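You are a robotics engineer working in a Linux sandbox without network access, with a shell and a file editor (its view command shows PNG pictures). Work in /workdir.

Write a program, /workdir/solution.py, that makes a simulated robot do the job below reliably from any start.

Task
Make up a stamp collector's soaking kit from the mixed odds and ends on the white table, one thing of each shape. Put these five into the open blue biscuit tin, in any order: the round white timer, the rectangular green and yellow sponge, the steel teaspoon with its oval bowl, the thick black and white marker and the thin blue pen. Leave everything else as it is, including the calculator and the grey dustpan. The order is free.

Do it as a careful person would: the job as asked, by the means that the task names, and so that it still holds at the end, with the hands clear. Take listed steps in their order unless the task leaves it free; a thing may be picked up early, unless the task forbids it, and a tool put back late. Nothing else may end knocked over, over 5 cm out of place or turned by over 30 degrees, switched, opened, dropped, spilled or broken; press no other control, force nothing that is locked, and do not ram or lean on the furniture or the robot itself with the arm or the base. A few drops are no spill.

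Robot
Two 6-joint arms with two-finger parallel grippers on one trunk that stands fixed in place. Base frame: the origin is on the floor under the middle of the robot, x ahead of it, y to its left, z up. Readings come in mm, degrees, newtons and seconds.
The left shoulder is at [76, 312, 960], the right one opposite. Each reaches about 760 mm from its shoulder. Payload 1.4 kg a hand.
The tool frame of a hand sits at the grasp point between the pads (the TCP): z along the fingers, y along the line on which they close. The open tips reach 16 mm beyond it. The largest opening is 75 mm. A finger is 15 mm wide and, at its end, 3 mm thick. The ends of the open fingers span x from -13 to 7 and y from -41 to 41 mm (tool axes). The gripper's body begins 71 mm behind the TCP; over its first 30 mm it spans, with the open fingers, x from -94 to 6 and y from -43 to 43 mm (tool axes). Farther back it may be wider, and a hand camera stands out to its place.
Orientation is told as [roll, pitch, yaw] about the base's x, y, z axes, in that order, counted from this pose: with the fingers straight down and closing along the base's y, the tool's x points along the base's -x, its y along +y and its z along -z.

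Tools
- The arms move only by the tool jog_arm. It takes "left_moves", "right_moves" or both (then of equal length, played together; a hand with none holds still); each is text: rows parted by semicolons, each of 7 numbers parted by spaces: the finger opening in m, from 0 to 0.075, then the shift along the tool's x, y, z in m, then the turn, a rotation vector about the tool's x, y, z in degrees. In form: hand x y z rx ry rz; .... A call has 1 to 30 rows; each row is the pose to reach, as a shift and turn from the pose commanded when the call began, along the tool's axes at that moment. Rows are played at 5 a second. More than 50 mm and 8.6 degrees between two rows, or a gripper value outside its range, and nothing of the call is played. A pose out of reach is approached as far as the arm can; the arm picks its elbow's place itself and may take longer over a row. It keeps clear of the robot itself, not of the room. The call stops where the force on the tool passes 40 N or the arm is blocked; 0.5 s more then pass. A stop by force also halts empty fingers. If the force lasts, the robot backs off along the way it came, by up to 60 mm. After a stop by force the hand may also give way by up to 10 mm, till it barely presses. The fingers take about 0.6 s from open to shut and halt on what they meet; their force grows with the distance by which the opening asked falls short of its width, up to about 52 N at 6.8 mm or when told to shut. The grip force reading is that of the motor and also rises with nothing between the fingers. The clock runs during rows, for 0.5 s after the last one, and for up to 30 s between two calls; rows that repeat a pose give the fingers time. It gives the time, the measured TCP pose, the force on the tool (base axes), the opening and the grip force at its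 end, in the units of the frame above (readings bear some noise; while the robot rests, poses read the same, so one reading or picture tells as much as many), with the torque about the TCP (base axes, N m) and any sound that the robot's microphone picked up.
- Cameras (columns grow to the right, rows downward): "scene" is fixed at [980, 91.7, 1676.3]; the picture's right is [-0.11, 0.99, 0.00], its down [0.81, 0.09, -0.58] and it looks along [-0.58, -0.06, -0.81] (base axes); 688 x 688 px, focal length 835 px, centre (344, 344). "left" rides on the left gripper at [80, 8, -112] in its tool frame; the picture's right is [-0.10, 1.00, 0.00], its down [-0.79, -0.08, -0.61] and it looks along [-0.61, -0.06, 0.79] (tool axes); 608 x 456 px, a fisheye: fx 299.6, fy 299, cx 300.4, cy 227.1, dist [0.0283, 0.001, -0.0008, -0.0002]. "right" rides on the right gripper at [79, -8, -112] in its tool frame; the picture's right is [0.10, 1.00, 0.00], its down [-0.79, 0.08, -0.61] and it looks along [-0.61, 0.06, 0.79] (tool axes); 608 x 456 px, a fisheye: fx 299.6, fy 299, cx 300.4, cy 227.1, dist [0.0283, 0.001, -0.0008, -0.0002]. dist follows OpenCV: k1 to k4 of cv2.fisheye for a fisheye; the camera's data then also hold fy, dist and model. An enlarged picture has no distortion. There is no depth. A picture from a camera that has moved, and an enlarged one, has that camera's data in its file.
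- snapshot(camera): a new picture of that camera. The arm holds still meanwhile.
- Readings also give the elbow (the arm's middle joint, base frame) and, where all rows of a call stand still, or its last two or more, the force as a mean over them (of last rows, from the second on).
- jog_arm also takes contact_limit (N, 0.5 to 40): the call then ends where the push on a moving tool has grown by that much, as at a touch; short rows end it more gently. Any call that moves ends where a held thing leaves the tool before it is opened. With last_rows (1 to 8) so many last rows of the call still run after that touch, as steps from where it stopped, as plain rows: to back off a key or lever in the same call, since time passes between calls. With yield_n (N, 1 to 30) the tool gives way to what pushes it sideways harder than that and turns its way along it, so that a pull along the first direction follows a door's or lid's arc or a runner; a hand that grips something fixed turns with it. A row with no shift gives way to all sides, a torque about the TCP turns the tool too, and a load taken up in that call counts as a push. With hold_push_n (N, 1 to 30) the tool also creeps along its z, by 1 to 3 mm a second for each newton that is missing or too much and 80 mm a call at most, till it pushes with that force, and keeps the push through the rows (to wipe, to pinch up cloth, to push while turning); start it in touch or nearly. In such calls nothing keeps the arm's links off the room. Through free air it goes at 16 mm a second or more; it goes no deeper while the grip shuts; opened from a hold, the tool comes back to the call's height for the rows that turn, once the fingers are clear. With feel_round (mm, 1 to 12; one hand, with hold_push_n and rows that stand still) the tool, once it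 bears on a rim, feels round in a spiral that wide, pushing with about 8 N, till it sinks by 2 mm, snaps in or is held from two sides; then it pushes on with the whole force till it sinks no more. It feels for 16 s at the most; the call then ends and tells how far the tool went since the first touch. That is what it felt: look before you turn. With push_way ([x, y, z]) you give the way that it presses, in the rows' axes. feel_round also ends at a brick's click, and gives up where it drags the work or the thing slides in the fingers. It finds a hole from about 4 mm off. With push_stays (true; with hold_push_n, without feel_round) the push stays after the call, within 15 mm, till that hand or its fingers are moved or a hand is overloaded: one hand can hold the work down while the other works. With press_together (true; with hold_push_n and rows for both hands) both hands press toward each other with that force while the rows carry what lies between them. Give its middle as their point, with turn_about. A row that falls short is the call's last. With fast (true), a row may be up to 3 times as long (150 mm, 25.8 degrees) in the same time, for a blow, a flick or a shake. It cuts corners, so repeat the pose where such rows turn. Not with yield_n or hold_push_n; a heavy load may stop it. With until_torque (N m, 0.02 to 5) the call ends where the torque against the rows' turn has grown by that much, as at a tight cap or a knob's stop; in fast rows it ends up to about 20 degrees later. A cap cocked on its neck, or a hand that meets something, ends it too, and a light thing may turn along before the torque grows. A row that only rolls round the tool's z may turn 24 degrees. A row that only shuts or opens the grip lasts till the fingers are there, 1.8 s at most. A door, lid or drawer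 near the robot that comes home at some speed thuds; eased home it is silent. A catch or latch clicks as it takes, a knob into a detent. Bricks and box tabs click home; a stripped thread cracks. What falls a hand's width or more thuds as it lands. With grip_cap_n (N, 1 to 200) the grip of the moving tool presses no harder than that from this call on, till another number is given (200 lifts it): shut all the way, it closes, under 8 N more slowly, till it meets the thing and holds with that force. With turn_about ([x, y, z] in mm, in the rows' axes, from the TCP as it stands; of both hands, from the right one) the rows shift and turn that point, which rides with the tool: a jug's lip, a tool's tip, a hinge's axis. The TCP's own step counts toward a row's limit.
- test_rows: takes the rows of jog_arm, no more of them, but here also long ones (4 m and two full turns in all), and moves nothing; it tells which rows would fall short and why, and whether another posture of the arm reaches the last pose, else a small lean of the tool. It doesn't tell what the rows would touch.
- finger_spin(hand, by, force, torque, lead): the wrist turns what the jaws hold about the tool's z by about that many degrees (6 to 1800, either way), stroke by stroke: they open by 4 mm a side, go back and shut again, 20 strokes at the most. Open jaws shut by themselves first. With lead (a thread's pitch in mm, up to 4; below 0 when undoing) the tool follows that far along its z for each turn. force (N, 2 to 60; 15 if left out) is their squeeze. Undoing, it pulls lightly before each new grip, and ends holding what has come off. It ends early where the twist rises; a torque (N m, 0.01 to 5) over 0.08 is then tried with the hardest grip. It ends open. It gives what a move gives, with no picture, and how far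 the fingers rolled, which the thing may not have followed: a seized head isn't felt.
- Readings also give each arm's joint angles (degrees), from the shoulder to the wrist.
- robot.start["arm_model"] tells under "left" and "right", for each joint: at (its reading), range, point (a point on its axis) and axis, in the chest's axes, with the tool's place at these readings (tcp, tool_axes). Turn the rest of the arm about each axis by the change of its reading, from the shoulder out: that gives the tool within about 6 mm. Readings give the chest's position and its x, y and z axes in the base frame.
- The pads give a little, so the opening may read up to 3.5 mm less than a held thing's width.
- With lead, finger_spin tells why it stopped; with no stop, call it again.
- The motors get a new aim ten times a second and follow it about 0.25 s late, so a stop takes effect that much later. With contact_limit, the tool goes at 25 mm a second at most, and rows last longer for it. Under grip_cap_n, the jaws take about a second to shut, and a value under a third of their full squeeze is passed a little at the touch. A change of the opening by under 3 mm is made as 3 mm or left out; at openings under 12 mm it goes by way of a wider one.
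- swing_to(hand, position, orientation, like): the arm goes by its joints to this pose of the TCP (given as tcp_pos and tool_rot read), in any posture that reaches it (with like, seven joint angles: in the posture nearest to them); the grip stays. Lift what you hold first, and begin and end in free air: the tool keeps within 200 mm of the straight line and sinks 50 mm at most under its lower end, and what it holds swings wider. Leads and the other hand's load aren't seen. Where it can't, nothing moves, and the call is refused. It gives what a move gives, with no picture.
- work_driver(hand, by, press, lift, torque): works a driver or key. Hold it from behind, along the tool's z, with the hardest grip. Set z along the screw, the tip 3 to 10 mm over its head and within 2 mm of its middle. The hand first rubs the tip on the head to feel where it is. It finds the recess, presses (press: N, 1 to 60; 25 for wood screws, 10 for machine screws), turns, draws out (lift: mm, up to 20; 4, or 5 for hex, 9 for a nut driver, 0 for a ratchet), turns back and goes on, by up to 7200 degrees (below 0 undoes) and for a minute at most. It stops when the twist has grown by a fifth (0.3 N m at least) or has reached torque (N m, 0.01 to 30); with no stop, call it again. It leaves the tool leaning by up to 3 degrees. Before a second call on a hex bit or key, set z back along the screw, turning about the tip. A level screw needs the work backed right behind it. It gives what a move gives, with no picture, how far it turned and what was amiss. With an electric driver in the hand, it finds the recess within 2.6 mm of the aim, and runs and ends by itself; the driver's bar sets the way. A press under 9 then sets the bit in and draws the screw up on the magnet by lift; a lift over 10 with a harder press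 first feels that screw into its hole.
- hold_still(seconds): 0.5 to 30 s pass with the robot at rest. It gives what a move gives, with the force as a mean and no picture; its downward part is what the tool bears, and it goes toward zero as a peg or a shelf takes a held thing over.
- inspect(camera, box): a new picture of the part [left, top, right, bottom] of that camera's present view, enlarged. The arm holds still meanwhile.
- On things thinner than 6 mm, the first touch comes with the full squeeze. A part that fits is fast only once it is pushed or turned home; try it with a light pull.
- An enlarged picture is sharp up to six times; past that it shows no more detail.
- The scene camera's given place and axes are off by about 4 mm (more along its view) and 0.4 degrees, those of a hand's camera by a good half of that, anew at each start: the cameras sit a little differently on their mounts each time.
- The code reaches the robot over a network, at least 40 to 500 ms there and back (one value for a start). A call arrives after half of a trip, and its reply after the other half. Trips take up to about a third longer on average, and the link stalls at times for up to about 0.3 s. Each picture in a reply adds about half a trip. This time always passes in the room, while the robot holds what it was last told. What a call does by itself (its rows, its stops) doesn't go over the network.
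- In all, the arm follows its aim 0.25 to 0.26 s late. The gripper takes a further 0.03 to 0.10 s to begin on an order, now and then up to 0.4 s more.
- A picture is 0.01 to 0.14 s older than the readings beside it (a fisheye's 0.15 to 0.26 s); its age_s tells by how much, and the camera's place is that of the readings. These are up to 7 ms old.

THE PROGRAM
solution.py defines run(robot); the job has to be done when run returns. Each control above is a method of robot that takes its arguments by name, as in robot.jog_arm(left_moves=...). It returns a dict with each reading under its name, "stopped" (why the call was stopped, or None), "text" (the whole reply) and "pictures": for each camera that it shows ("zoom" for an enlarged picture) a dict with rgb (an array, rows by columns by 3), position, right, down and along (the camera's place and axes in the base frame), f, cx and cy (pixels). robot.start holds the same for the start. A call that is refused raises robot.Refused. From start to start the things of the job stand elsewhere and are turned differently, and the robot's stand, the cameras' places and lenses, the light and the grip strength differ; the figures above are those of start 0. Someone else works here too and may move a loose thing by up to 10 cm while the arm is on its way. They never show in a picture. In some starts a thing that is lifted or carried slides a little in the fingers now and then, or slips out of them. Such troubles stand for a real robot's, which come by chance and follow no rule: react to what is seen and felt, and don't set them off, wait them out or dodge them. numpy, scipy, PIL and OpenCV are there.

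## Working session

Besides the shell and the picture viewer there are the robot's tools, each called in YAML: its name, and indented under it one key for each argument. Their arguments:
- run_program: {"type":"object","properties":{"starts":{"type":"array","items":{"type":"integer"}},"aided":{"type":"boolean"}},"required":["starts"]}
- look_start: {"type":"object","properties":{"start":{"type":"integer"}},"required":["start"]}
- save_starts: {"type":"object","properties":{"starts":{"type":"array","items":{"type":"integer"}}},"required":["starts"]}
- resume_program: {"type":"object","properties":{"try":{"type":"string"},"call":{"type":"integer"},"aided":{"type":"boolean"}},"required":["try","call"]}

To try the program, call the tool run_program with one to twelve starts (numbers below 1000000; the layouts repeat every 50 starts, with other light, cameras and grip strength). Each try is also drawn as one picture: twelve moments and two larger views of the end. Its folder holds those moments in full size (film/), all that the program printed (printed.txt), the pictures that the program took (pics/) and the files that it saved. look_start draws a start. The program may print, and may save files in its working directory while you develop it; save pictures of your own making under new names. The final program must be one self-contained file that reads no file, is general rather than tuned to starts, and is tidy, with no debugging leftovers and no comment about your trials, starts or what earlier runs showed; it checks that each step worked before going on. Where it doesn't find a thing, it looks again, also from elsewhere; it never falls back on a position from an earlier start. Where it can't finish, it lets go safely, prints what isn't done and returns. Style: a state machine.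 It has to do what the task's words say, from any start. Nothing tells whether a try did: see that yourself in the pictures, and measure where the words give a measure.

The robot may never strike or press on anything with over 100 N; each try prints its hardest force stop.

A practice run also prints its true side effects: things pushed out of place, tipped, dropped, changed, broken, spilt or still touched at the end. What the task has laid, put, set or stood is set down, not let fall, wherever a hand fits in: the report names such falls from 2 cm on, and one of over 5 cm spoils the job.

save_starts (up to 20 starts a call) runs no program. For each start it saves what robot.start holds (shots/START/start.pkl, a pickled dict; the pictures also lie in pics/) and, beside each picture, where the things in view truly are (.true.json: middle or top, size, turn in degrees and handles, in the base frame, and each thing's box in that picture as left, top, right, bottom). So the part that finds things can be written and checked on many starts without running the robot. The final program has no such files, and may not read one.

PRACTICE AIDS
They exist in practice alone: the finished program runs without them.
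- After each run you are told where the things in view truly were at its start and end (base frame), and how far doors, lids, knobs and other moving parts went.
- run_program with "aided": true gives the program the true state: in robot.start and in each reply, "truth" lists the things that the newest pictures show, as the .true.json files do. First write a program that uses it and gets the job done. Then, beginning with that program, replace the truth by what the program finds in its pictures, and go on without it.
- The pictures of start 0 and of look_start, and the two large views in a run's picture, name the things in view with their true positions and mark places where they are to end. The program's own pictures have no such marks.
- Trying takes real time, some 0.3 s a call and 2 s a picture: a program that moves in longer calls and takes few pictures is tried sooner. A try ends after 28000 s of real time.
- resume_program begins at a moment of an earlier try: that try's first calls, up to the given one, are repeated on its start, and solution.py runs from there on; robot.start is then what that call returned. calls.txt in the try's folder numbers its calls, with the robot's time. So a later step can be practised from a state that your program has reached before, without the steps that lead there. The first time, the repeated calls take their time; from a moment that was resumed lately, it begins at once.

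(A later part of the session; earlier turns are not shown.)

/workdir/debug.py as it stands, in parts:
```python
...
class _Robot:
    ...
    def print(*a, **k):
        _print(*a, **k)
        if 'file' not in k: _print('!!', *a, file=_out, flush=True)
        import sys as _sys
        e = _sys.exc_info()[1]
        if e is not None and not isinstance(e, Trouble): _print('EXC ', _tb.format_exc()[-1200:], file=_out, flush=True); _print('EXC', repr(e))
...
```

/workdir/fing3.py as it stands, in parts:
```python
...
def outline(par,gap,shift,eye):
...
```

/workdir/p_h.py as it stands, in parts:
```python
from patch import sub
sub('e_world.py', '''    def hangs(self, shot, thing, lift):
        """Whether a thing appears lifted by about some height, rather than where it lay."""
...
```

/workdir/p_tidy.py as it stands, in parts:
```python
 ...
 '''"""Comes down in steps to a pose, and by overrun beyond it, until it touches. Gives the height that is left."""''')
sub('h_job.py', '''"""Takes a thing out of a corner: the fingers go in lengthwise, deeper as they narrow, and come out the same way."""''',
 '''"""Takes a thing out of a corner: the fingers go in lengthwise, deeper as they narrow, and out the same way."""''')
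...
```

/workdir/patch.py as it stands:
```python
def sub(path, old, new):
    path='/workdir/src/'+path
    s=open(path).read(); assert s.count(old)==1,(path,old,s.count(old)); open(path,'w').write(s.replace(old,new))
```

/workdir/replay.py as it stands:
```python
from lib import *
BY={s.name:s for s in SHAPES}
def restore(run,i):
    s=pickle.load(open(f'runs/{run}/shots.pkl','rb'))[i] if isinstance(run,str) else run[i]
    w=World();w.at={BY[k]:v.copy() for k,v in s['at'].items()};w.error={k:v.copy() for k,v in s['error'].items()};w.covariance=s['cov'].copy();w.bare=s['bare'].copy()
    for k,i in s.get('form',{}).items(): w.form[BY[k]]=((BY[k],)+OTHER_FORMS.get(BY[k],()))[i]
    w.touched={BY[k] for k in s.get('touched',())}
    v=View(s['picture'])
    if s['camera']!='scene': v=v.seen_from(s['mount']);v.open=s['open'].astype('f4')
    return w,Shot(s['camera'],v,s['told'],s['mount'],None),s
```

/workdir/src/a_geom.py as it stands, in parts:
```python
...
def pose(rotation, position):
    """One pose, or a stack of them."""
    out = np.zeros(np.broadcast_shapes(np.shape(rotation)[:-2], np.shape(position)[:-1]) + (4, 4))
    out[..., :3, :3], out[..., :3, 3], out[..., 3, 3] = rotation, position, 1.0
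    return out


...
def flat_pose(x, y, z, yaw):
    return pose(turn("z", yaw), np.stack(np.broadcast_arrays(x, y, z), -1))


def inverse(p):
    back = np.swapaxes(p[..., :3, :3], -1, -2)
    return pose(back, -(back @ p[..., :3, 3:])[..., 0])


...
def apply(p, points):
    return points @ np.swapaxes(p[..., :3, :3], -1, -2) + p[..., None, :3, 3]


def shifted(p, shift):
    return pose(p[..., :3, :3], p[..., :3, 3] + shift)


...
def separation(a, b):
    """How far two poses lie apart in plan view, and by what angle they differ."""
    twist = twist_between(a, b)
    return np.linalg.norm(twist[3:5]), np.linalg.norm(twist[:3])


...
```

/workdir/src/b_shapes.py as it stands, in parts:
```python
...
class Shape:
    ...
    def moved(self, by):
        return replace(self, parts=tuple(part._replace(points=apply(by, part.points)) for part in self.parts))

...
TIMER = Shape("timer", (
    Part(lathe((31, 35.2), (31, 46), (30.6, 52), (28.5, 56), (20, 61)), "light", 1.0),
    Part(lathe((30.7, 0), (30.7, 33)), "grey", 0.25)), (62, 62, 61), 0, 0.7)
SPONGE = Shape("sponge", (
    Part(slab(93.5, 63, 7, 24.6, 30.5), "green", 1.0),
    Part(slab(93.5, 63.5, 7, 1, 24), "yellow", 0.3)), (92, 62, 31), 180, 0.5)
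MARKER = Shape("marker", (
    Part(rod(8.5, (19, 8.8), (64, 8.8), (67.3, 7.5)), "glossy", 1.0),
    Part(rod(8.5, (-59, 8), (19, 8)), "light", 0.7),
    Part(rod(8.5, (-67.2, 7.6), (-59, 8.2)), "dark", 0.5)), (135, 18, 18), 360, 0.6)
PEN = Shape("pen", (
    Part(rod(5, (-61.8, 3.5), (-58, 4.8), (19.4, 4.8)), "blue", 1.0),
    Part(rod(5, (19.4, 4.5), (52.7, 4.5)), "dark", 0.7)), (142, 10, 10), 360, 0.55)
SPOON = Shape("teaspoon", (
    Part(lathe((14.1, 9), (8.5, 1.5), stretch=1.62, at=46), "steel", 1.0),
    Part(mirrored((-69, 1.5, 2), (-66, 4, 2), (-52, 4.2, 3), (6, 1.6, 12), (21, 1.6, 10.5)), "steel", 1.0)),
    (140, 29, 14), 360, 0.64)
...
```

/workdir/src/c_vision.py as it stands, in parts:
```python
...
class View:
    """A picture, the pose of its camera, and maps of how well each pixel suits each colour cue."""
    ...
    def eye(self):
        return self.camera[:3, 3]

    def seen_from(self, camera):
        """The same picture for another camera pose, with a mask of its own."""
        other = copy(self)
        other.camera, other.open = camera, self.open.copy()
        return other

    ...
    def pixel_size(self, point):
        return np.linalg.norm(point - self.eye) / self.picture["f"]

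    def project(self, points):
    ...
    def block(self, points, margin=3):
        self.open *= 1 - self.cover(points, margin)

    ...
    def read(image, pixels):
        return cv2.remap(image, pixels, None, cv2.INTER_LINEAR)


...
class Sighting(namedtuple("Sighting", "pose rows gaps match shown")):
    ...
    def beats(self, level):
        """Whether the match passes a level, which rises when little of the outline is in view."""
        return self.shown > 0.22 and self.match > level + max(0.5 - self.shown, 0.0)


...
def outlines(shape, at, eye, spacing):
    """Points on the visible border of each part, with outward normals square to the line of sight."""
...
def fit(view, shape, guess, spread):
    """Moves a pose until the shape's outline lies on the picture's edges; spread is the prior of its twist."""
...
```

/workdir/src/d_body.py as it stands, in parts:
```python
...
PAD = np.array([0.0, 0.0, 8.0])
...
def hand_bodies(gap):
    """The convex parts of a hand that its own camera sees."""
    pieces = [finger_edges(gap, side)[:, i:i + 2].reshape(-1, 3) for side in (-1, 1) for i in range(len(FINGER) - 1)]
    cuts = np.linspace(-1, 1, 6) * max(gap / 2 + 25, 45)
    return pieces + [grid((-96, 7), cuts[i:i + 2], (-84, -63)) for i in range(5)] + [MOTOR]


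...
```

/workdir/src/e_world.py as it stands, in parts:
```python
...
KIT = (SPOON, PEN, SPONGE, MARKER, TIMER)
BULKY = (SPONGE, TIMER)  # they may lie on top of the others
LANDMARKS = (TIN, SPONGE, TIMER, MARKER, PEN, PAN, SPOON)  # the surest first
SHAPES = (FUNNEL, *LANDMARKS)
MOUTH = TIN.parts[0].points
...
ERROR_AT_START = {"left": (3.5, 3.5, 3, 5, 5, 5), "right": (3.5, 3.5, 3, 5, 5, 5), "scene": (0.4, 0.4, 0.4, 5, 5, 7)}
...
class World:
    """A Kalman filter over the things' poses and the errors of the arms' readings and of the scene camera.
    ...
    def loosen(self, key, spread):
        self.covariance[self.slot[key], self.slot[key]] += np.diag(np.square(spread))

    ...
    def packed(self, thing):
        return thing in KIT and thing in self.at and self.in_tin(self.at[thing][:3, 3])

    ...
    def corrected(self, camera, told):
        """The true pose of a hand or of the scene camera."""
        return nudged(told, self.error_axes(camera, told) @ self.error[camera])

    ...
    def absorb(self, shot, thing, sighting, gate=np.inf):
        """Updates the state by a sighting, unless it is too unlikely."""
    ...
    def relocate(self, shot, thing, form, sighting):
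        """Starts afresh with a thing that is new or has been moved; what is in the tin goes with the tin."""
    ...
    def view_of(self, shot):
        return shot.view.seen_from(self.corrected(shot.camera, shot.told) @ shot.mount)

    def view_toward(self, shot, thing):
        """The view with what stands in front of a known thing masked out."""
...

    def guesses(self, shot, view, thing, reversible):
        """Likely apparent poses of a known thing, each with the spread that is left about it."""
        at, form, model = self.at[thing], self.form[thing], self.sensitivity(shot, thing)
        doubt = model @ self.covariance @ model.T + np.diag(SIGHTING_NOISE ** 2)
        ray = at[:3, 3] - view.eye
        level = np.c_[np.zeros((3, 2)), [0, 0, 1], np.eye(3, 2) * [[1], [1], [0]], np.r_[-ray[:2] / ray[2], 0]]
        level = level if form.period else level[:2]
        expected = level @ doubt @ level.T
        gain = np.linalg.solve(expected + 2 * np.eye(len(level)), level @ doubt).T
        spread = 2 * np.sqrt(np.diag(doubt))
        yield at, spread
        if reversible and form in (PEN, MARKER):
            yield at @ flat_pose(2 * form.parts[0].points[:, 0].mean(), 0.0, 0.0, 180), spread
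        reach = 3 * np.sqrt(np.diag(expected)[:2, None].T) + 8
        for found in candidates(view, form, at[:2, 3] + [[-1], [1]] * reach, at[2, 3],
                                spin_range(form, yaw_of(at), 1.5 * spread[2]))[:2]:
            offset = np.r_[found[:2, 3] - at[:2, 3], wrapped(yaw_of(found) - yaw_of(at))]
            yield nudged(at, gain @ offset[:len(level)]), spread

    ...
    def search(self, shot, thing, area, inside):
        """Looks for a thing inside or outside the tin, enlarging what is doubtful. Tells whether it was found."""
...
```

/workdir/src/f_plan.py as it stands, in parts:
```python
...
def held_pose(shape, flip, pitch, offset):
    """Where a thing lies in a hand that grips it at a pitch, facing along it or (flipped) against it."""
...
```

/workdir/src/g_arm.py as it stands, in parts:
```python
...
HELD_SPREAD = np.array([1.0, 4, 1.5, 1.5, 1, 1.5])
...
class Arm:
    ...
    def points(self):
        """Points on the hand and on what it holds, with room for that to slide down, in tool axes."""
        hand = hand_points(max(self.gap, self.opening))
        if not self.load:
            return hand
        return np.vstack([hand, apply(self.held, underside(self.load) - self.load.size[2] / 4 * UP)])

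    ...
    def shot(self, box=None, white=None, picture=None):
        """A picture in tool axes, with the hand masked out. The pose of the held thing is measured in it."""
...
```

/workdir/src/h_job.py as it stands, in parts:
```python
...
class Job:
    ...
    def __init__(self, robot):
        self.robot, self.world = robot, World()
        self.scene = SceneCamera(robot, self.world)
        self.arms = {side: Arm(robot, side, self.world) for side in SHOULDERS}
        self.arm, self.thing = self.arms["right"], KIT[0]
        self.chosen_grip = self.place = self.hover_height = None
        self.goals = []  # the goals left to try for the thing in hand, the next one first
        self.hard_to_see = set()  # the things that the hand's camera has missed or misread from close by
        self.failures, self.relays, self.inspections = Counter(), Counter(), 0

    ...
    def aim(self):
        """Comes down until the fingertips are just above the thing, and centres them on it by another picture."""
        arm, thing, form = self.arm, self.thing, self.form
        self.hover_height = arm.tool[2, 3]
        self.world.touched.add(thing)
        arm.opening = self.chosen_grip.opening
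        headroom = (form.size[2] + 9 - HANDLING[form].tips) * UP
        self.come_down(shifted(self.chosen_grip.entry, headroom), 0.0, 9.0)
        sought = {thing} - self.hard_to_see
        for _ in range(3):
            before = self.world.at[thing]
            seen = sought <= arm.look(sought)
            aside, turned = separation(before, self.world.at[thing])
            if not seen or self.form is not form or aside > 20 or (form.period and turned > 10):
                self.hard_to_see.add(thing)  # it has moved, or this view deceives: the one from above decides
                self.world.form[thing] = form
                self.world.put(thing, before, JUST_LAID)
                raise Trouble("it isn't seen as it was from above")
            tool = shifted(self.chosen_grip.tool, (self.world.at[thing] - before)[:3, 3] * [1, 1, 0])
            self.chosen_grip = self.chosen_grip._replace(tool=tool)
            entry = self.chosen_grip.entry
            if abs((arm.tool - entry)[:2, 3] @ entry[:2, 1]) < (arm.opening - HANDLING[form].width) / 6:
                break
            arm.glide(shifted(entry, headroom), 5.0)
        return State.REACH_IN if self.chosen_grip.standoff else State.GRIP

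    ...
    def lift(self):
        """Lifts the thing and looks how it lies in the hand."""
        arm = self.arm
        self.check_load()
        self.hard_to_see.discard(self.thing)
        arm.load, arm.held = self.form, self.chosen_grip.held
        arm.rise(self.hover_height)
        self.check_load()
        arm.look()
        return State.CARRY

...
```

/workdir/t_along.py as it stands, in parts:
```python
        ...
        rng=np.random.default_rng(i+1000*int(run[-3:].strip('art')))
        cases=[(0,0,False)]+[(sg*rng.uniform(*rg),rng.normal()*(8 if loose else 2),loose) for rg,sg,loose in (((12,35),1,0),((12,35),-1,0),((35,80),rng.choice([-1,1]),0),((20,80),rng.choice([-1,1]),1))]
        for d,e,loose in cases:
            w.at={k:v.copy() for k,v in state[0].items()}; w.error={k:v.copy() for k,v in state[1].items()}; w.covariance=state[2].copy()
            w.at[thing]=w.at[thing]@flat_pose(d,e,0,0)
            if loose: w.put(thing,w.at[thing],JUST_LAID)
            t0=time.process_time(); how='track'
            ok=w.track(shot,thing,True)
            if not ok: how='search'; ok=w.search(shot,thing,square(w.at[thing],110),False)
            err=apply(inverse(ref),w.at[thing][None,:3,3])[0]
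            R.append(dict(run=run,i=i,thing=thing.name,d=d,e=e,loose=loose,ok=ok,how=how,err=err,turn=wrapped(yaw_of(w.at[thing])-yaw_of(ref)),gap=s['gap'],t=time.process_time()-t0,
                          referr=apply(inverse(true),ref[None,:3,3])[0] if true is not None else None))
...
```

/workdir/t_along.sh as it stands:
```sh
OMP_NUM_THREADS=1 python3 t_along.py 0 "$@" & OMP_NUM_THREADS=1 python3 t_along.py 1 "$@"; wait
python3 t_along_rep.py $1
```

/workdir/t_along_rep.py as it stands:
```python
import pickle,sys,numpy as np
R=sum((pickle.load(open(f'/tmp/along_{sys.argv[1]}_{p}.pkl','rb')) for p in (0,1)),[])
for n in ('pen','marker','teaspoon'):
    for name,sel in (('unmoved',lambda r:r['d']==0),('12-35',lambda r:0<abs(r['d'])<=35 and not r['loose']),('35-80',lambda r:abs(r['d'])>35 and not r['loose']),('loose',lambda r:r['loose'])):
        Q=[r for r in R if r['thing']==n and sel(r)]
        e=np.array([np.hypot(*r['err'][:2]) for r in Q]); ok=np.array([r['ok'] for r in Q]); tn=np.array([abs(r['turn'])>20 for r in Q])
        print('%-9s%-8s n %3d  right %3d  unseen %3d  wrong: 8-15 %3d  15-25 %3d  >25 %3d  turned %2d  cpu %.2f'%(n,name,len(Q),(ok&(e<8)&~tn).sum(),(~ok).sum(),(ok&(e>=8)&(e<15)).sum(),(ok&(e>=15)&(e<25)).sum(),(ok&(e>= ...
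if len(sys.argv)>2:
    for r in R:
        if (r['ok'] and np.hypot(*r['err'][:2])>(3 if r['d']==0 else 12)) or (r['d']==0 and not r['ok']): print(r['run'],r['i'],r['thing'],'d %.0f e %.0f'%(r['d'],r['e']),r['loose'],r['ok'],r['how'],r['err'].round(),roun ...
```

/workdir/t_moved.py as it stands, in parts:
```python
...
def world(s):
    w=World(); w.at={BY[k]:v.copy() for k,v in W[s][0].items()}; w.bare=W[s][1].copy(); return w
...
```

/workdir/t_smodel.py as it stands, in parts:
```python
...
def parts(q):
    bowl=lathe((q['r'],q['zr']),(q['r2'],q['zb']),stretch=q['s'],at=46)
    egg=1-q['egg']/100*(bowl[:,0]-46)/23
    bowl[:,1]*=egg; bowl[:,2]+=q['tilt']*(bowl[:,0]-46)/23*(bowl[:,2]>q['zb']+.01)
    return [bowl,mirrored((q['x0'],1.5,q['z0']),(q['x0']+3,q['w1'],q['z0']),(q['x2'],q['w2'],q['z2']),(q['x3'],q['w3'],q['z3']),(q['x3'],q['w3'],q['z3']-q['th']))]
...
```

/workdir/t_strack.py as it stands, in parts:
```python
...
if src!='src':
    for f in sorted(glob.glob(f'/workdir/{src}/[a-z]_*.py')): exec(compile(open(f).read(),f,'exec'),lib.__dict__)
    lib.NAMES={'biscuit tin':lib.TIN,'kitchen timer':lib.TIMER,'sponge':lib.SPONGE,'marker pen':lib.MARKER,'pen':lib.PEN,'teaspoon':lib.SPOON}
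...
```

```bash
cd /workdir && python3 t_along_rep.py old v | grep " d 0 "; cat > va1.py <<'EOF'
_g=World.guesses
def guesses(self,shot,view,thing,moved):
    for at,spread in _g(self,shot,view,thing,moved): yield at,spread
    if moved and thing in (PEN,MARKER,SPOON):
        for slide in range(-96,97,12): yield self.at[thing]@flat_pose(slide,0,0,0),spread
World.guesses=guesses
EOF
cat > va2.py <<'EOF'
def evidence(s): return s.shown*(s.match-0.45) if s.shown>.22 else -1
def track(self, shot, thing, may_have_moved):
    view, at, form = self.view_toward(shot, thing), self.at[thing], self.form[thing]
    border = np.vstack([outline.points for outline in outlines(form, at, view.eye, 6.0)])
    if view.read(view.open, view.project(border)[None]).mean() < 0.25 or view.pixel_size(at[:3, 3]) > 2.2:
        return False
    guesses = list(self.guesses(shot, view, thing, may_have_moved))
    best = max((fit(view, form, *guess) for guess in guesses), key=lambda s: s.merit)
    if may_have_moved and thing in (PEN,MARKER,SPOON):
        other=max((fit(view,form,best.pose@flat_pose(slide,0,0,0),guesses[0][1]) for slide in range(-70,71,10)),key=evidence)
        if evidence(other)>evidence(best)+0.02: best=other
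    if best.beats(0.8 * form.sure) and self.absorb(shot, thing, best, gate=35.0):
        return True
    if not best.beats(max(form.sure, 0.65)):
        return False
    self.loosen(shot.camera, ERROR_AT_START[shot.camera])
    if may_have_moved:
        self.relocate(shot, thing, form, best)
    return may_have_moved
World.track=track
EOF
bash t_along.sh v1 va1.py; bash t_along.sh v2 va2.py
```

```text
031_start117 0 marker d 0 e 0 False True track [-12.  -2.   2.] -1 gap 75
051_start87 13 marker d 0 e 0 False True track [-4.  9. -1.] 0 gap 40
051_start87 22 marker d 0 e 0 False True track [-0.  7. -1.] 0 gap 39
051_start87 25 marker d 0 e 0 False True track [-2. -3. -1.] 0 gap 38
051_start87 28 marker d 0 e 0 False True track [-3.  6. -2.] 0 gap 39
069_start916 9 pen d 0 e 0 False True search [-22. -61.  -0.] -1 gap 34
pen      unmoved  n  22  right  21  unseen   0  wrong: 8-15   0  15-25   0  >25   1  turned  0  cpu 0.20
pen      12-35    n  44  right  29  unseen   0  wrong: 8-15   5  15-25   7  >25   3  turned  0  cpu 0.20
pen      35-80    n  22  right  20  unseen   0  wrong: 8-15   1  15-25   0  >25   1  turned  0  cpu 0.19
pen      loose    n  22  right  12  unseen   0  wrong: 8-15   6  15-25   3  >25   1  turned  0  cpu 0.19
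marker   unmoved  n  55  right  53  unseen   0  wrong: 8-15   2  15-25   0  >25   0  turned  0  cpu 0.28
marker   12-35    n 110  right 103  unseen   0  wrong: 8-15   5  15-25   2  >25   0  turned  0  cpu 0.28
marker   35-80    n  55  right  52  unseen   0  wrong: 8-15   3  15-25   0  >25   0  turned  0  cpu 0.29
marker   loose    n  55  right  49  unseen   0  wrong: 8-15   3  15-25   3  >25   0  turned  0  cpu 0.36
teaspoon unmoved  n  12  right  12  unseen   0  wrong: 8-15   0  15-25   0  >25   0  turned  0  cpu 0.31
teaspoon 12-35    n  24  right  23  unseen   0  wrong: 8-15   1  15-25   0  >25   0  turned  0  cpu 0.33
teaspoon 35-80    n  12  right  11  unseen   0  wrong: 8-15   1  15-25   0  >25   0  turned  0  cpu 0.32
teaspoon loose    n  12  right   8  unseen   0  wrong: 8-15   3  15-25   1  >25   0  turned  0  cpu 0.36
pen      unmoved  n  22  right  21  unseen   0  wrong: 8-15   0  15-25   0  >25   1  turned  0  cpu 0.17
pen      12-35    n  44  right  29  unseen   0  wrong: 8-15   5  15-25   7  >25   3  turned  0  cpu 0.17
pen      35-80    n  22  right  21  unseen   0  wrong: 8-15   0  15-25   0  >25   1  turned  0  cpu 0.17
pen      loose    n  22  right  11  unseen   0  wrong: 8-15   6  15-25   4  >25   1  turned  0  cpu 0.17
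marker   unmoved  n  55  right  53  unseen   0  wrong: 8-15   2  15-25   0  >25   0  turned  0  cpu 0.24
marker   12-35    n 110  right  99  unseen   0  wrong: 8-15   7  15-25   4  >25   0  turned  0  cpu 0.25
marker   35-80    n  55  right  51  unseen   1  wrong: 8-15   3  15-25   0  >25   0  turned  0  cpu 0.33
marker   loose    n  55  right  48  unseen   0  wrong: 8-15   6  15-25   1  >25   0  turned  0  cpu 0.39
teaspoon unmoved  n  12  right  12  unseen   0  wrong: 8-15   0  15-25   0  >25   0  turned  0  cpu 0.26
teaspoon 12-35    n  24  right  23  unseen   0  wrong: 8-15   1  15-25   0  >25   0  turned  0  cpu 0.26
teaspoon 35-80    n  12  right  11  unseen   0  wrong: 8-15   1  15-25   0  >25   0  turned  0  cpu 0.31
teaspoon loose    n  12  right   6  unseen   0  wrong: 8-15   5  15-25   1  >25   0  turned  0  cpu 0.30
```

```bash
cd /workdir && python3 t_along_rep.py v2 v | grep -v "069_start916 9 \|051_start87\|031_start117 0" | tail -n +13
```

```text
028_start104 8 pen d 22 e 1 0 True track [19.  3.  0.] 0 gap 75
028_start104 8 pen d -19 e -3 0 True track [-17.  -5.  -0.] 0 gap 75
031_start117 1 marker d 31 e -2 0 True track [14.  5.  2.] 0 gap 55
044_start33 5 teaspoon d 48 e -8 1 True track [13.  1.  2.] 0 gap 75
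056_start718 9 pen d 31 e 0 0 True track [27.  3.  0.] 0 gap 75
056_start718 9 pen d -15 e 0 0 True track [-13.  -2.  -0.] 0 gap 75
069_start915 3 teaspoon d -37 e -0 1 True track [-15.  -0.  -0.] -1 gap 75
069_start915 8 pen d -23 e -0 0 True track [-17.  -5.  -0.] 0 gap 75
069_start915 8 pen d -55 e -1 1 True track [-22.  -1.  -0.] 0 gap 75
069_start915 25 marker d 26 e -0 0 True track [23. -1.  2.] 0 gap 75
069_start915 25 marker d -23 e 0 0 True track [-20.   1.  -2.] 0 gap 75
028_start111 8 pen d -46 e -1 1 True track [-13.  -1.  -3.] 2 gap 75
032_start117 0 marker d 22 e -2 0 True track [22. -2. -0.] 0 gap 75
032_start117 0 marker d 45 e -3 1 True track [24. -4. -0.] -4 gap 75
032_start117 1 marker d 31 e -2 0 True track [13.  6.  2.] 0 gap 55
056_start704 8 pen d 14 e -2 0 True track [12.  0.  0.] 0 gap 75
056_start704 8 pen d -14 e 4 0 True track [-13.   1.  -0.] 0 gap 75
056_start704 8 pen d 40 e 15 1 True track [17.  5. -1.] 0 gap 75
056_start721 8 pen d 18 e -1 0 True track [16.  2.  0.] 0 gap 75
056_start721 8 pen d -17 e 2 0 True track [-15.  -1.  -0.] 0 gap 75
056_start721 8 pen d 56 e 1 1 True track [19.  1.  0.] 0 gap 75
069_start900 9 pen d 21 e 0 0 True track [20.  1.  0.] 0 gap 74
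069_start900 9 pen d -21 e -0 0 True track [-20.  -1.  -0.] 0 gap 74
069_start900 9 pen d -43 e 5 1 True track [-21.   2.  -0.] 0 gap 74
```

```bash
cd /workdir && python3 - <<'EOF'
s=open('t_along.py').read()
s=s.replace("""            err=apply(inverse(ref),w.at[thing][None,:3,3])[0]
""","""            rel=inverse(w.corrected(shot.camera,shot.told))@w.at[thing]
            if d==0:
                rel0=rel
                if np.linalg.norm((ref-w.at[thing])[:2,3])>30: break
            err=apply(inverse(rel0),rel[None,:3,3])[0] if d else apply(inverse(ref),w.at[thing][None,:3,3])[0]
""")
s=s.replace("((12,35),1,0),((12,35),-1,0),((35,80),rng.choice([-1,1]),0),((20,80),rng.choice([-1,1]),1)","((12,35),1,0),((12,35),-1,0),((35,80),1,0),((35,80),-1,0),((20,80),1,1),((20,80),-1,1)")
open('t_along.py','w').write(s)
EOF
bash t_along.sh old; echo; bash t_along.sh v1 va1.py; echo; bash t_along.sh v2 va2.py
```

```text
pen      unmoved  n  21  right  21  unseen   0  wrong: 8-15   0  15-25   0  >25   0  turned  0  cpu 0.03
pen      12-35    n  42  right  28  unseen   0  wrong: 8-15   2  15-25   8  >25   4  turned  0  cpu 0.04
pen      35-80    n  42  right  31  unseen   0  wrong: 8-15   4  15-25   0  >25   7  turned  0  cpu 0.11
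pen      loose    n  42  right  35  unseen   0  wrong: 8-15   3  15-25   2  >25   2  turned  0  cpu 0.07
marker   unmoved  n  55  right  53  unseen   0  wrong: 8-15   2  15-25   0  >25   0  turned  0  cpu 0.05
marker   12-35    n 110  right 107  unseen   0  wrong: 8-15   3  15-25   0  >25   0  turned  0  cpu 0.22
marker   35-80    n 110  right 107  unseen   3  wrong: 8-15   0  15-25   0  >25   0  turned  0  cpu 0.34
marker   loose    n 110  right 102  unseen   1  wrong: 8-15   6  15-25   0  >25   1  turned  0  cpu 0.24
teaspoon unmoved  n  12  right  12  unseen   0  wrong: 8-15   0  15-25   0  >25   0  turned  0  cpu 0.04
teaspoon 12-35    n  24  right  19  unseen   0  wrong: 8-15   2  15-25   3  >25   0  turned  0  cpu 0.13
teaspoon 35-80    n  24  right  24  unseen   0  wrong: 8-15   0  15-25   0  >25   0  turned  0  cpu 0.33
teaspoon loose    n  24  right  21  unseen   0  wrong: 8-15   1  15-25   1  >25   1  turned  0  cpu 0.16

pen      unmoved  n  21  right  21  unseen   0  wrong: 8-15   0  15-25   0  >25   0  turned  0  cpu 0.18
pen      12-35    n  42  right  42  unseen   0  wrong: 8-15   0  15-25   0  >25   0  turned  0  cpu 0.18
pen      35-80    n  42  right  42  unseen   0  wrong: 8-15   0  15-25   0  >25   0  turned  0  cpu 0.17
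pen      loose    n  42  right  42  unseen   0  wrong: 8-15   0  15-25   0  >25   0  turned  0  cpu 0.18
marker   unmoved  n  55  right  53  unseen   0  wrong: 8-15   2  15-25   0  >25   0  turned  0  cpu 0.27
marker   12-35    n 110  right 110  unseen   0  wrong: 8-15   0  15-25   0  >25   0  turned  0  cpu 0.27
marker   35-80    n 110  right 110  unseen   0  wrong: 8-15   0  15-25   0  >25   0  turned  0  cpu 0.27
marker   loose    n 110  right 103  unseen   1  wrong: 8-15   6  15-25   0  >25   0  turned  0  cpu 0.38
teaspoon unmoved  n  12  right  12  unseen   0  wrong: 8-15   0  15-25   0  >25   0  turned  0  cpu 0.30
teaspoon 12-35    n  24  right  22  unseen   0  wrong: 8-15   1  15-25   1  >25   0  turned  0  cpu 0.30
teaspoon 35-80    n  24  right  24  unseen   0  wrong: 8-15   0  15-25   0  >25   0  turned  0  cpu 0.30
teaspoon loose    n  24  right  22  unseen   0  wrong: 8-15   1  15-25   1  >25   0  turned  0  cpu 0.36

pen      unmoved  n  21  right  21  unseen   0  wrong: 8-15   0  15-25   0  >25   0  turned  0  cpu 0.16
pen      12-35    n  42  right  42  unseen   0  wrong: 8-15   0  15-25   0  >25   0  turned  0  cpu 0.16
pen      35-80    n  42  right  42  unseen   0  wrong: 8-15   0  15-25   0  >25   0  turned  0  cpu 0.16
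pen      loose    n  42  right  42  unseen   0  wrong: 8-15   0  15-25   0  >25   0  turned  0  cpu 0.17
marker   unmoved  n  55  right  53  unseen   0  wrong: 8-15   2  15-25   0  >25   0  turned  0  cpu 0.24
marker   12-35    n 110  right 109  unseen   0  wrong: 8-15   1  15-25   0  >25   0  turned  0  cpu 0.26
marker   35-80    n 110  right 103  unseen   3  wrong: 8-15   1  15-25   0  >25   3  turned  3  cpu 0.33
marker   loose    n 110  right 100  unseen   1  wrong: 8-15   7  15-25   2  >25   0  turned  0  cpu 0.37
teaspoon unmoved  n  12  right  12  unseen   0  wrong: 8-15   0  15-25   0  >25   0  turned  0  cpu 0.26
teaspoon 12-35    n  24  right  23  unseen   0  wrong: 8-15   1  15-25   0  >25   0  turned  0  cpu 0.26
teaspoon 35-80    n  24  right  22  unseen   0  wrong: 8-15   1  15-25   1  >25   0  turned  0  cpu 0.29
teaspoon loose    n  24  right  22  unseen   0  wrong: 8-15   2  15-25   0  >25   0  turned  0  cpu 0.31
```

```bash
cd /workdir && python3 - <<'EOF'
s=open('t_along.py').read()
s=s.replace("""        for d,e,loose in cases:
""","""        for d,e,loose in cases:
            if os.environ.get('CROP') and d and 'crop' not in s:
                s['crop']=1; vv=w.view_of(shot); ys=np.sort(vv.project(apply(w.at[thing],np.array([[x,0,5.] for x in np.linspace(-65,65,21)])))[:,1])
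                if np.ptp(ys)<40: break
                shot.view.open[:int(max(ys[rng.integers(9,14)],0))]=0
""")
open('t_along.py','w').write(s)
EOF
cat > va3.py <<'EOF'
exec(open('va1.py').read())
def track(self, shot, thing, may_have_moved):
    view, at, form = self.view_toward(shot, thing), self.at[thing], self.form[thing]
    border = np.vstack([outline.points for outline in outlines(form, at, view.eye, 6.0)])
    if view.read(view.open, view.project(border)[None]).mean() < 0.25 or view.pixel_size(at[:3, 3]) > 2.2:
        return False
    guesses = self.guesses(shot, view, thing, may_have_moved)
    best = max((fit(view, form, *guess) for guess in guesses), key=lambda s: s.merit*s.match)
    if best.beats(0.8 * form.sure) and self.absorb(shot, thing, best, gate=35.0):
        return True
    if not best.beats(max(form.sure, 0.65)):
        return False
    self.loosen(shot.camera, ERROR_AT_START[shot.camera])
    if may_have_moved:
        self.relocate(shot, thing, form, best)
    return may_have_moved
World.track=track
EOF
export CROP=1; bash t_along.sh oldc | grep -v unmoved; echo; bash t_along.sh v1c va1.py | grep -v unmoved; echo; bash t_along.sh v3c va3.py | grep -v unmoved
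```

```text
pen      12-35    n  42  right  17  unseen   3  wrong: 8-15   5  15-25  14  >25   3  turned  0  cpu 0.06
pen      35-80    n  42  right  33  unseen   5  wrong: 8-15   1  15-25   0  >25   3  turned  0  cpu 0.12
pen      loose    n  42  right  32  unseen   5  wrong: 8-15   3  15-25   1  >25   1  turned  0  cpu 0.10
marker   12-35    n 110  right  59  unseen  43  wrong: 8-15   2  15-25   6  >25   0  turned  0  cpu 0.20
marker   35-80    n 110  right  59  unseen  51  wrong: 8-15   0  15-25   0  >25   0  turned  0  cpu 0.27
marker   loose    n 110  right  66  unseen  41  wrong: 8-15   3  15-25   0  >25   0  turned  0  cpu 0.24
teaspoon 12-35    n  24  right   4  unseen  12  wrong: 8-15   3  15-25   5  >25   0  turned  0  cpu 0.15
teaspoon 35-80    n  24  right   6  unseen  18  wrong: 8-15   0  15-25   0  >25   0  turned  0  cpu 0.23
teaspoon loose    n  24  right   7  unseen  15  wrong: 8-15   1  15-25   1  >25   0  turned  0  cpu 0.20

pen      12-35    n  42  right  30  unseen   3  wrong: 8-15   5  15-25   4  >25   0  turned  0  cpu 0.16
pen      35-80    n  42  right  36  unseen   3  wrong: 8-15   1  15-25   0  >25   2  turned  0  cpu 0.15
pen      loose    n  42  right  32  unseen   4  wrong: 8-15   4  15-25   2  >25   0  turned  0  cpu 0.16
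marker   12-35    n 110  right  89  unseen  12  wrong: 8-15   7  15-25   2  >25   0  turned  0  cpu 0.27
marker   35-80    n 110  right  84  unseen  23  wrong: 8-15   3  15-25   0  >25   0  turned  0  cpu 0.28
marker   loose    n 110  right  71  unseen  30  wrong: 8-15   7  15-25   1  >25   1  turned  0  cpu 0.32
teaspoon 12-35    n  24  right   7  unseen   9  wrong: 8-15   5  15-25   2  >25   1  turned  0  cpu 0.26
teaspoon 35-80    n  24  right   7  unseen  12  wrong: 8-15   4  15-25   0  >25   1  turned  0  cpu 0.27
teaspoon loose    n  24  right   8  unseen  11  wrong: 8-15   3  15-25   1  >25   1  turned  0  cpu 0.28

pen      12-35    n  42  right  30  unseen   3  wrong: 8-15   5  15-25   4  >25   0  turned  0  cpu 0.17
pen      35-80    n  42  right  37  unseen   3  wrong: 8-15   1  15-25   0  >25   1  turned  0  cpu 0.15
pen      loose    n  42  right  32  unseen   4  wrong: 8-15   4  15-25   2  >25   0  turned  0  cpu 0.17
marker   12-35    n 110  right  90  unseen  12  wrong: 8-15   6  15-25   2  >25   0  turned  0  cpu 0.29
marker   35-80    n 110  right  83  unseen  24  wrong: 8-15   3  15-25   0  >25   0  turned  0  cpu 0.29
marker   loose    n 110  right  71  unseen  31  wrong: 8-15   7  15-25   0  >25   1  turned  0  cpu 0.34
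teaspoon 12-35    n  24  right  10  unseen  10  wrong: 8-15   3  15-25   1  >25   0  turned  0  cpu 0.29
teaspoon 35-80    n  24  right   8  unseen  13  wrong: 8-15   3  15-25   0  >25   0  turned  0  cpu 0.30
teaspoon loose    n  24  right  10  unseen  11  wrong: 8-15   2  15-25   0  >25   1  turned  0  cpu 0.30
```

```bash
cd /workdir && cat > t_heldalong.py <<'EOF'
from replay import *
from PIL import Image
def hyp(view,form,held,step=10):
    about, unmoved = shifted(held,-PAD), shifted(np.eye(4),PAD); shape=form.moved(about)
    return {d:fit(view,shape,shifted(unmoved,d*held[:3,0]),HELD_SPREAD) for d in range(-70,71,step)}
def handview(p,mount,gap):
    v=View(p).seen_from(mount)
    for b in hand_bodies(gap): v.block(b)
    return v
def load(run,n,c='right'):
    p=json.load(open(f'runs/{run}/pics/{n}_{c}.json')); p['rgb']=np.array(Image.open(f'runs/{run}/pics/{n}_{c}.png').convert('RGB')); return p
if __name__=='__main__':
  for dbg,run,pics,pitch,flip in (('063_start830','061_start830',('077','082'),34,0),('069_start916','068_start916',('116','120'),16,180)):
    s=pickle.load(open(f'runs/{dbg}/shots.pkl','rb'))[9]
    for n in pics:
        H=hyp(handview(load(run,n),s['mount'],9 if '830' in run else 5),PEN,held_pose(PEN,flip,pitch,0.))
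        print(run,n,' '.join('%d:%.2f/%.2f'%(d,h.match,h.shown) for d,h in H.items()))
  for r in sorted(glob.glob('runs/*/shots.pkl')):
    run=r.split('/')[1]
    if int(run[:3])<28: continue
    shots=pickle.load(open(r,'rb'))
    for i,s in enumerate(shots):
        if s.get('load') not in('pen','marker','teaspoon'): continue
        form=BY[s['load']]; H=hyp(handview(s['picture'],s['mount'],s['gap']),form,s['held'])
        d=max(H,key=lambda d:H[d].merit); d2=max(H,key=lambda d:H[d].merit*H[d].match)
        print(run,i,form.name,'pitch %.0f'%np.degrees(np.arcsin(abs(s['held'][2,0]))),'still %.2f/%.2f m%.2f'%(H[0].match,H[0].shown,H[0].merit),'best',d,'%.2f/%.2f gain %.2f'%(H[d].match,H[d].shown,H[d].merit-H[0].merit),'| sq',d2,'gain %.2f'%(H[d2].merit*H[d2].match-H[0].merit*H[0].match))
EOF
python3 t_heldalong.py > /tmp/ha.txt; head -4 /tmp/ha.txt; tail -n +5 /tmp/ha.txt | wc -l; tail -n +5 /tmp/ha.txt | awk '$13>0.04 || $NF>0.03'
```

```text
061_start830 077 -70:0.02/0.63 -60:0.00/0.68 -50:0.02/0.72 -40:0.06/0.79 -30:0.09/0.80 -20:0.15/0.66 -10:0.16/0.59 0:0.25/0.55 10:0.28/0.51 20:0.11/0.44 30:0.27/0.31 40:0.13/0.31 50:0.11/0.29 60:0.08/0.27 70:0.00/0.28
061_start830 082 -70:0.00/0.64 -60:0.00/0.68 -50:0.00/0.73 -40:0.03/0.78 -30:0.05/0.80 -20:0.13/0.66 -10:0.12/0.59 0:0.21/0.58 10:0.06/0.51 20:0.17/0.43 30:0.40/0.33 40:0.29/0.23 50:0.04/0.27 60:0.10/0.25 70:0.01/0.28
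068_start916 116 -70:0.00/0.00 -60:0.00/0.00 -50:1.00/0.02 -40:0.02/0.11 -30:0.07/0.19 -20:0.08/0.30 -10:0.05/0.41 0:0.02/0.53 10:0.05/0.59 20:0.09/0.64 30:0.14/0.70 40:0.26/0.64 50:0.41/0.59 60:0.66/0.55 70:0.97/0.47
068_start916 120 -70:0.00/0.00 -60:0.00/0.00 -50:1.00/0.02 -40:0.00/0.11 -30:0.22/0.20 -20:0.14/0.30 -10:0.26/0.41 0:0.22/0.53 10:0.19/0.59 20:0.16/0.64 30:0.16/0.70 40:0.27/0.63 50:0.41/0.59 60:0.64/0.55 70:0.97/0.47
91
028_start111 20 marker pitch 37 still 0.85/0.67 m0.56 best 10 0.86/0.70 gain 0.04 | sq 10 gain 0.05
038_start205 3 marker pitch 28 still 0.59/0.63 m0.37 best -30 0.62/0.83 gain 0.09 | sq -30 gain 0.07
044_start33 8 teaspoon pitch 31 still 0.72/0.55 m0.40 best 10 0.77/0.62 gain 0.07 | sq 10 gain 0.07
069_start900 7 teaspoon pitch 28 still 0.82/0.58 m0.48 best 10 0.81/0.66 gain 0.06 | sq 10 gain 0.05
```

```bash
cd /workdir && tail -n +5 /tmp/ha.txt | sort -k7 | awk '{print $1,$2,$3,$5,$7,$10,$11}' | head -24; cat stat_held.py | head -30; grep -h "held \[" runs/0[3-6]*/out.txt | wc -l; ls runs/*/out.txt | wc -l
```

```text
038_start205 3 marker 28 0.59/0.63 -30 0.62/0.83
069_start915 23 marker 5 0.64/0.61 0 0.64/0.61
063_start830 29 marker 11 0.71/0.65 0 0.71/0.65
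044_start33 8 teaspoon 31 0.72/0.55 10 0.77/0.62
056_start721 5 teaspoon 15 0.72/0.61 0 0.72/0.61
063_start830 34 marker 35 0.72/0.63 0 0.72/0.63
069_start915 22 marker 5 0.75/0.63 0 0.75/0.63
029_start121 5 teaspoon 13 0.76/0.60 0 0.76/0.60
069_start900 22 marker 6 0.76/0.61 0 0.76/0.61
063_start830 33 marker 35 0.77/0.64 0 0.77/0.64
028_start111 6 teaspoon 13 0.78/0.58 0 0.78/0.58
037_start117 11 marker 17 0.78/0.64 10 0.78/0.65
069_start900 26 marker 29 0.78/0.64 0 0.78/0.64
040_start117 3 marker 11 0.79/0.61 0 0.79/0.61
040_start117 2 marker 11 0.79/0.65 0 0.79/0.65
063_start830 6 teaspoon 35 0.82/0.42 0 0.82/0.42
069_start900 7 teaspoon 28 0.82/0.58 10 0.81/0.66
056_start718 6 teaspoon 14 0.82/0.60 0 0.82/0.60
028_start111 21 marker 39 0.82/0.72 0 0.82/0.72
069_start916 13 pen 22 0.83/0.59 0 0.83/0.59
032_start117 3 marker 22 0.83/0.65 0 0.83/0.65
056_start718 22 marker 29 0.83/0.71 0 0.83/0.71
028_start104 20 marker 35 0.83/0.73 0 0.83/0.73
034_start161 6 teaspoon 12 0.84/0.60 0 0.84/0.60
import glob, re, sys
for d in sorted(glob.glob('runs/0*_start*')):
    if int(d[5:8]) < int(sys.argv[1]): continue
    try: L = open(d+'/out.txt').read().split('\n')
    except Exception: continue
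    cur=None
    for l in L:
        m=re.match(r'\s+grip (\w+) (\w+) cost (\S+) (\w+).*bank (\S+) open (\d+)', l)
        if m: g=m.groups()
        if re.match(r'\[\d+\] GRIP '+sys.argv[2], l): cur=f'{d[5:]} {g[1][0]} {g[3][:3]} bank {abs(int(g[4])):2d} '
        elif cur:
            if 'lower' in l and 'left ' not in cur[16:]: cur+=re.search(r'left \S+', l).group(0)+' '
            elif 'fingers 0' in l and 'gap' not in cur: cur+='gap '+l.split()[3]+' dz'
            elif l.strip().startswith('held'): cur+=' %.1f'%float(l[l.index('[')+1:l.index(']')].split()[5])
            elif l.startswith('!!'): print(cur,'  LOST' if 'left the tool' in l else '  '+l[:60]);cur=None
            elif 'SET_DOWN' in l: print(cur);cur=None
1540
214
```

```bash
cd /workdir && python3 - <<'EOF'
import glob,re,numpy as np
from collections import defaultdict
D=defaultdict(list)
for d in sorted(glob.glob('runs/0*_start*/out.txt')):
    if int(d[5:8])<28: continue
    st=None
    for l in open(d):
        m=re.match(r'\[(\d+)\] (\w+) (\w+)',l)
        if m: st=m.groups()
        m=re.search(r'held \[.*match (\S+) shown (\S+) n \d+ gap (\S+)',l)
        if m: D[st[2]].append((float(m[1]),float(m[2]),d[5:-8],st[0],st[1],m[3]))
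for k,v in D.items():
    a=np.array([x[0] for x in v]); print(k,len(v),np.percentile(a,[1,5,25,50]).round(2))
    for x in sorted(v)[:9]: print('    ',x)
EOF
```

```text
teaspoon 248 [0.09 0.16 0.36 0.78]
     (0.05, 0.26, '046_start470', '24', 'CARRY', '5.3')
     (0.08, 0.23, '042_start320', '23', 'CARRY', '5.0')
     (0.09, 0.4, '028_start109', '24', 'CARRY', '5.3')
     (0.1, 0.26, '042_start370', '22', 'CARRY', '5.2')
     (0.11, 0.33, '034_start220', '19', 'CARRY', '5.4')
     (0.11, 0.59, '047_start137', '130', 'CARRY', '5.7')
     (0.12, 0.26, '054_start242', '23', 'CARRY', '5.6')
     (0.12, 0.62, '053_start287', '452', 'CARRY', '5.6')
     (0.12, 0.73, '047_start87', '23', 'CARRY', '5.5')
pen 233 [0.34 0.43 0.63 0.84]
     (0.27, 0.54, '054_start295', '71', 'CARRY', '8.8')
     (0.29, 0.54, '054_start295', '68', 'LIFT', '8.8')
     (0.33, 0.53, '054_start345', '79', 'CARRY', '8.9')
     (0.35, 0.54, '054_start445', '65', 'CARRY', '8.8')
     (0.38, 0.5, '054_start395', '74', 'CARRY', '8.7')
     (0.39, 0.54, '029_start155', '63', 'CARRY', '8.6')
     (0.4, 0.47, '028_start120', '63', 'CARRY', '10.1')
     (0.4, 0.54, '053_start95', '56', 'LIFT', '8.9')
     (0.41, 0.5, '028_start120', '54', 'GRIP', '10.1')
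sponge 436 [0.07 0.21 0.64 0.78]
     (0.0, 0.76, '034_start220', '135', 'CARRY', '51.6')
     (0.0, 0.76, '034_start220', '135', 'CARRY', '51.6')
     (0.0, 0.76, '034_start220', '135', 'CARRY', '51.6')
     (0.06, 0.87, '054_start495', '95', 'LIFT', '22.2')
     (0.07, 0.87, '054_start495', '113', 'CARRY', '22.2')
     (0.07, 0.87, '054_start495', '99', 'CARRY', '22.2')
     (0.08, 0.86, '053_start145', '95', 'LIFT', '25.5')
     (0.09, 0.86, '053_start145', '98', 'CARRY', '25.5')
     (0.11, 0.72, '053_start145', '113', 'CARRY', '22.6')
marker 498 [0.32 0.36 0.61 0.76]
     (0.27, 0.62, '054_start387', '285', 'LIFT', '15.7')
     (0.27, 0.62, '054_start387', '288', 'CARRY', '15.7')
     (0.28, 0.56, '052_start87', '490', 'GRIP', '15.3')
     (0.28, 0.65, '054_start295', '228', 'LIFT', '15.6')
     (0.29, 0.7, '053_start195', '431', 'LIFT', '15.9')
     (0.32, 0.64, '054_start295', '268', 'CARRY', '15.6')
     (0.32, 0.67, '042_start305', '304', 'LIFT', '15.7')
     (0.32, 0.68, '052_start87', '228', 'GRIP', '16.4')
     (0.32, 0.69, '053_start195', '451', 'CARRY', '15.8')
timer 442 [0.4  0.44 0.53 0.65]
     (0.33, 0.67, '033_start126', '228', 'CARRY', '61.1')
     (0.35, 0.66, '054_start337', '434', 'LIFT', '61.5')
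     (0.38, 0.67, '046_start470', '324', 'LIFT', '61.2')
     (0.38, 0.67, '047_start405', '329', 'LIFT', '61.3')
     (0.39, 0.66, '054_start337', '437', 'CARRY', '61.5')
     (0.41, 0.67, '028_start105', '312', 'GRIP', '61.3')
     (0.41, 0.67, '053_start92', '389', 'LIFT', '61.3')
     (0.41, 0.67, '054_start242', '319', 'LIFT', '61.4')
     (0.41, 0.69, '029_start113', '300', 'GRIP', '61.4')
```

```bash
cd /workdir && cp -r src src_bak_067 && python3 - <<'EOF'
from patch import sub
sub('e_world.py', '''BULKY = (SPONGE, TIMER)  # they may lie on top of the others
''', '''BULKY = (SPONGE, TIMER)  # they may lie on top of the others
SLENDER = (SPOON, PEN, MARKER)  # their sides match a picture even where they have been moved along their length
''')
sub('e_world.py', 'def guesses(self, shot, view, thing, reversible):', 'def guesses(self, shot, view, thing, may_have_moved):')
sub('e_world.py', '''        if reversible and form in (PEN, MARKER):
            yield at @ flat_pose(2 * form.parts[0].points[:, 0].mean(), 0.0, 0.0, 180), spread
''', '''        if may_have_moved and form in (PEN, MARKER):
            yield at @ flat_pose(2 * form.parts[0].points[:, 0].mean(), 0.0, 0.0, 180), spread
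        if may_have_moved and form in SLENDER and not self.packed(thing):
            yield from ((shifted(at, slide * at[:3, 0]), spread) for slide in range(-96, 97, 12) if slide)
''')
sub('e_world.py', '''        best = max((fit(view, form, *guess) for guess in guesses), key=lambda s: s.merit)
''', '''        best = max((fit(view, form, *guess) for guess in guesses), key=lambda s: s.merit * s.match)
''')
sub('h_job.py', '''        self.hard_to_see = set()  # the things that the hand's camera has missed or misread from close by
''', '''        self.missed_at = {}  # where things lay when the hand's camera missed or misread them from close by
''')
sub('h_job.py', '''        sought = {thing} - self.hard_to_see
''', '''        deceptive = thing in self.missed_at and separation(self.missed_at[thing], self.world.at[thing])[0] < 15
        sought = set() if deceptive else {thing}
''')
sub('h_job.py', '''                self.hard_to_see.add(thing)  # it has moved''', '''                self.missed_at[thing] = before  # it has moved''')
sub('h_job.py', '''        self.hard_to_see.discard(self.thing)
''', '')
EOF
grep -n "hard_to_see" src/*.py; sed -n '/^def separation/,/^$/p' src/a_geom.py
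cat > t_regress.py <<'EOF'
import sys,glob
src=sys.argv[1]
_g=glob.glob
glob.glob=lambda p,**k:_g(p.replace('/workdir/src/',f'/workdir/{src}/'),**k)
from replay import *
R={}
for r in sorted(glob.glob('runs/*/shots.pkl')):
    run=r.split('/')[1]
    if int(run[:3])<28: continue
    shots=pickle.load(open(r,'rb'))
    if not shots or 'form' not in shots[0]: continue
    for i,s in enumerate(shots):
        w,shot,_=restore(shots,i); named=[BY[n] for n in s['wanted']+s['inside']]
        seen={t.name for t in LANDMARKS if t in w.at and w.track(shot,t,t in named)}
        R[run,i]=(seen,{k.name:v for k,v in w.at.items()},w.corrected(shot.camera,shot.told),s['wanted']+s['inside'])
pickle.dump(R,open(f'/tmp/reg_{src}.pkl','wb'))
EOF
time (OMP_NUM_THREADS=1 python3 t_regress.py src & OMP_NUM_THREADS=1 python3 t_regress.py src_bak_067; wait)
cat > t_regress_rep.py <<'EOF'
import pickle,sys,numpy as np
A,B=(pickle.load(open(f'/tmp/reg_{s}.pkl','rb')) for s in sys.argv[1:3]); print(len(A))
for k in A:
    a,b=A[k],B[k]
    d={n:round(float(np.linalg.norm((a[1][n]-b[1][n])[:3,3])),1) for n in a[1]}; d={n:v for n,v in d.items() if v>2.5}
    c=np.linalg.norm((a[2]-b[2])[:3,3])
    if a[0]!=b[0] or d or c>2.5: print(k,'lost',a[0]-b[0],'gained',b[0]-a[0],d,'cam %.1f'%c,a[3])
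EOF
python3 t_regress_rep.py src_bak_067 src
```

```text
def separation(a, b):
    """How far two poses lie apart in plan view, and by what angle they differ."""
    twist = twist_between(a, b)
    return np.linalg.norm(twist[3:5]), np.linalg.norm(twist[:3])

559
('034_start161', 29) lost set() gained set() {'pen': 70.5} cam 2.1 ['biscuit tin', 'teaspoon', 'pen', 'sponge', 'marker', 'timer']
('056_start704', 4) lost set() gained set() {'teaspoon': 23.2} cam 8.8 ['teaspoon']
('056_start721', 27) lost set() gained {'marker', 'dustpan'} {'pen': 11.4, 'sponge': 9.1} cam 10.0 ['teaspoon', 'pen', 'sponge', 'marker', 'timer']
('063_start830', 14) lost set() gained {'timer'} {} cam 1.5 ['sponge']
('069_start900', 40) lost set() gained {'marker'} {'marker': 3.9} cam 0.2 ['biscuit tin', 'teaspoon', 'pen', 'sponge', 'marker', 'timer']
('069_start915', 33) lost set() gained set() {'teaspoon': 18.5} cam 0.6 ['biscuit tin']
real	2m0.388s
user	3m25.339s
sys	0m1.219s
```

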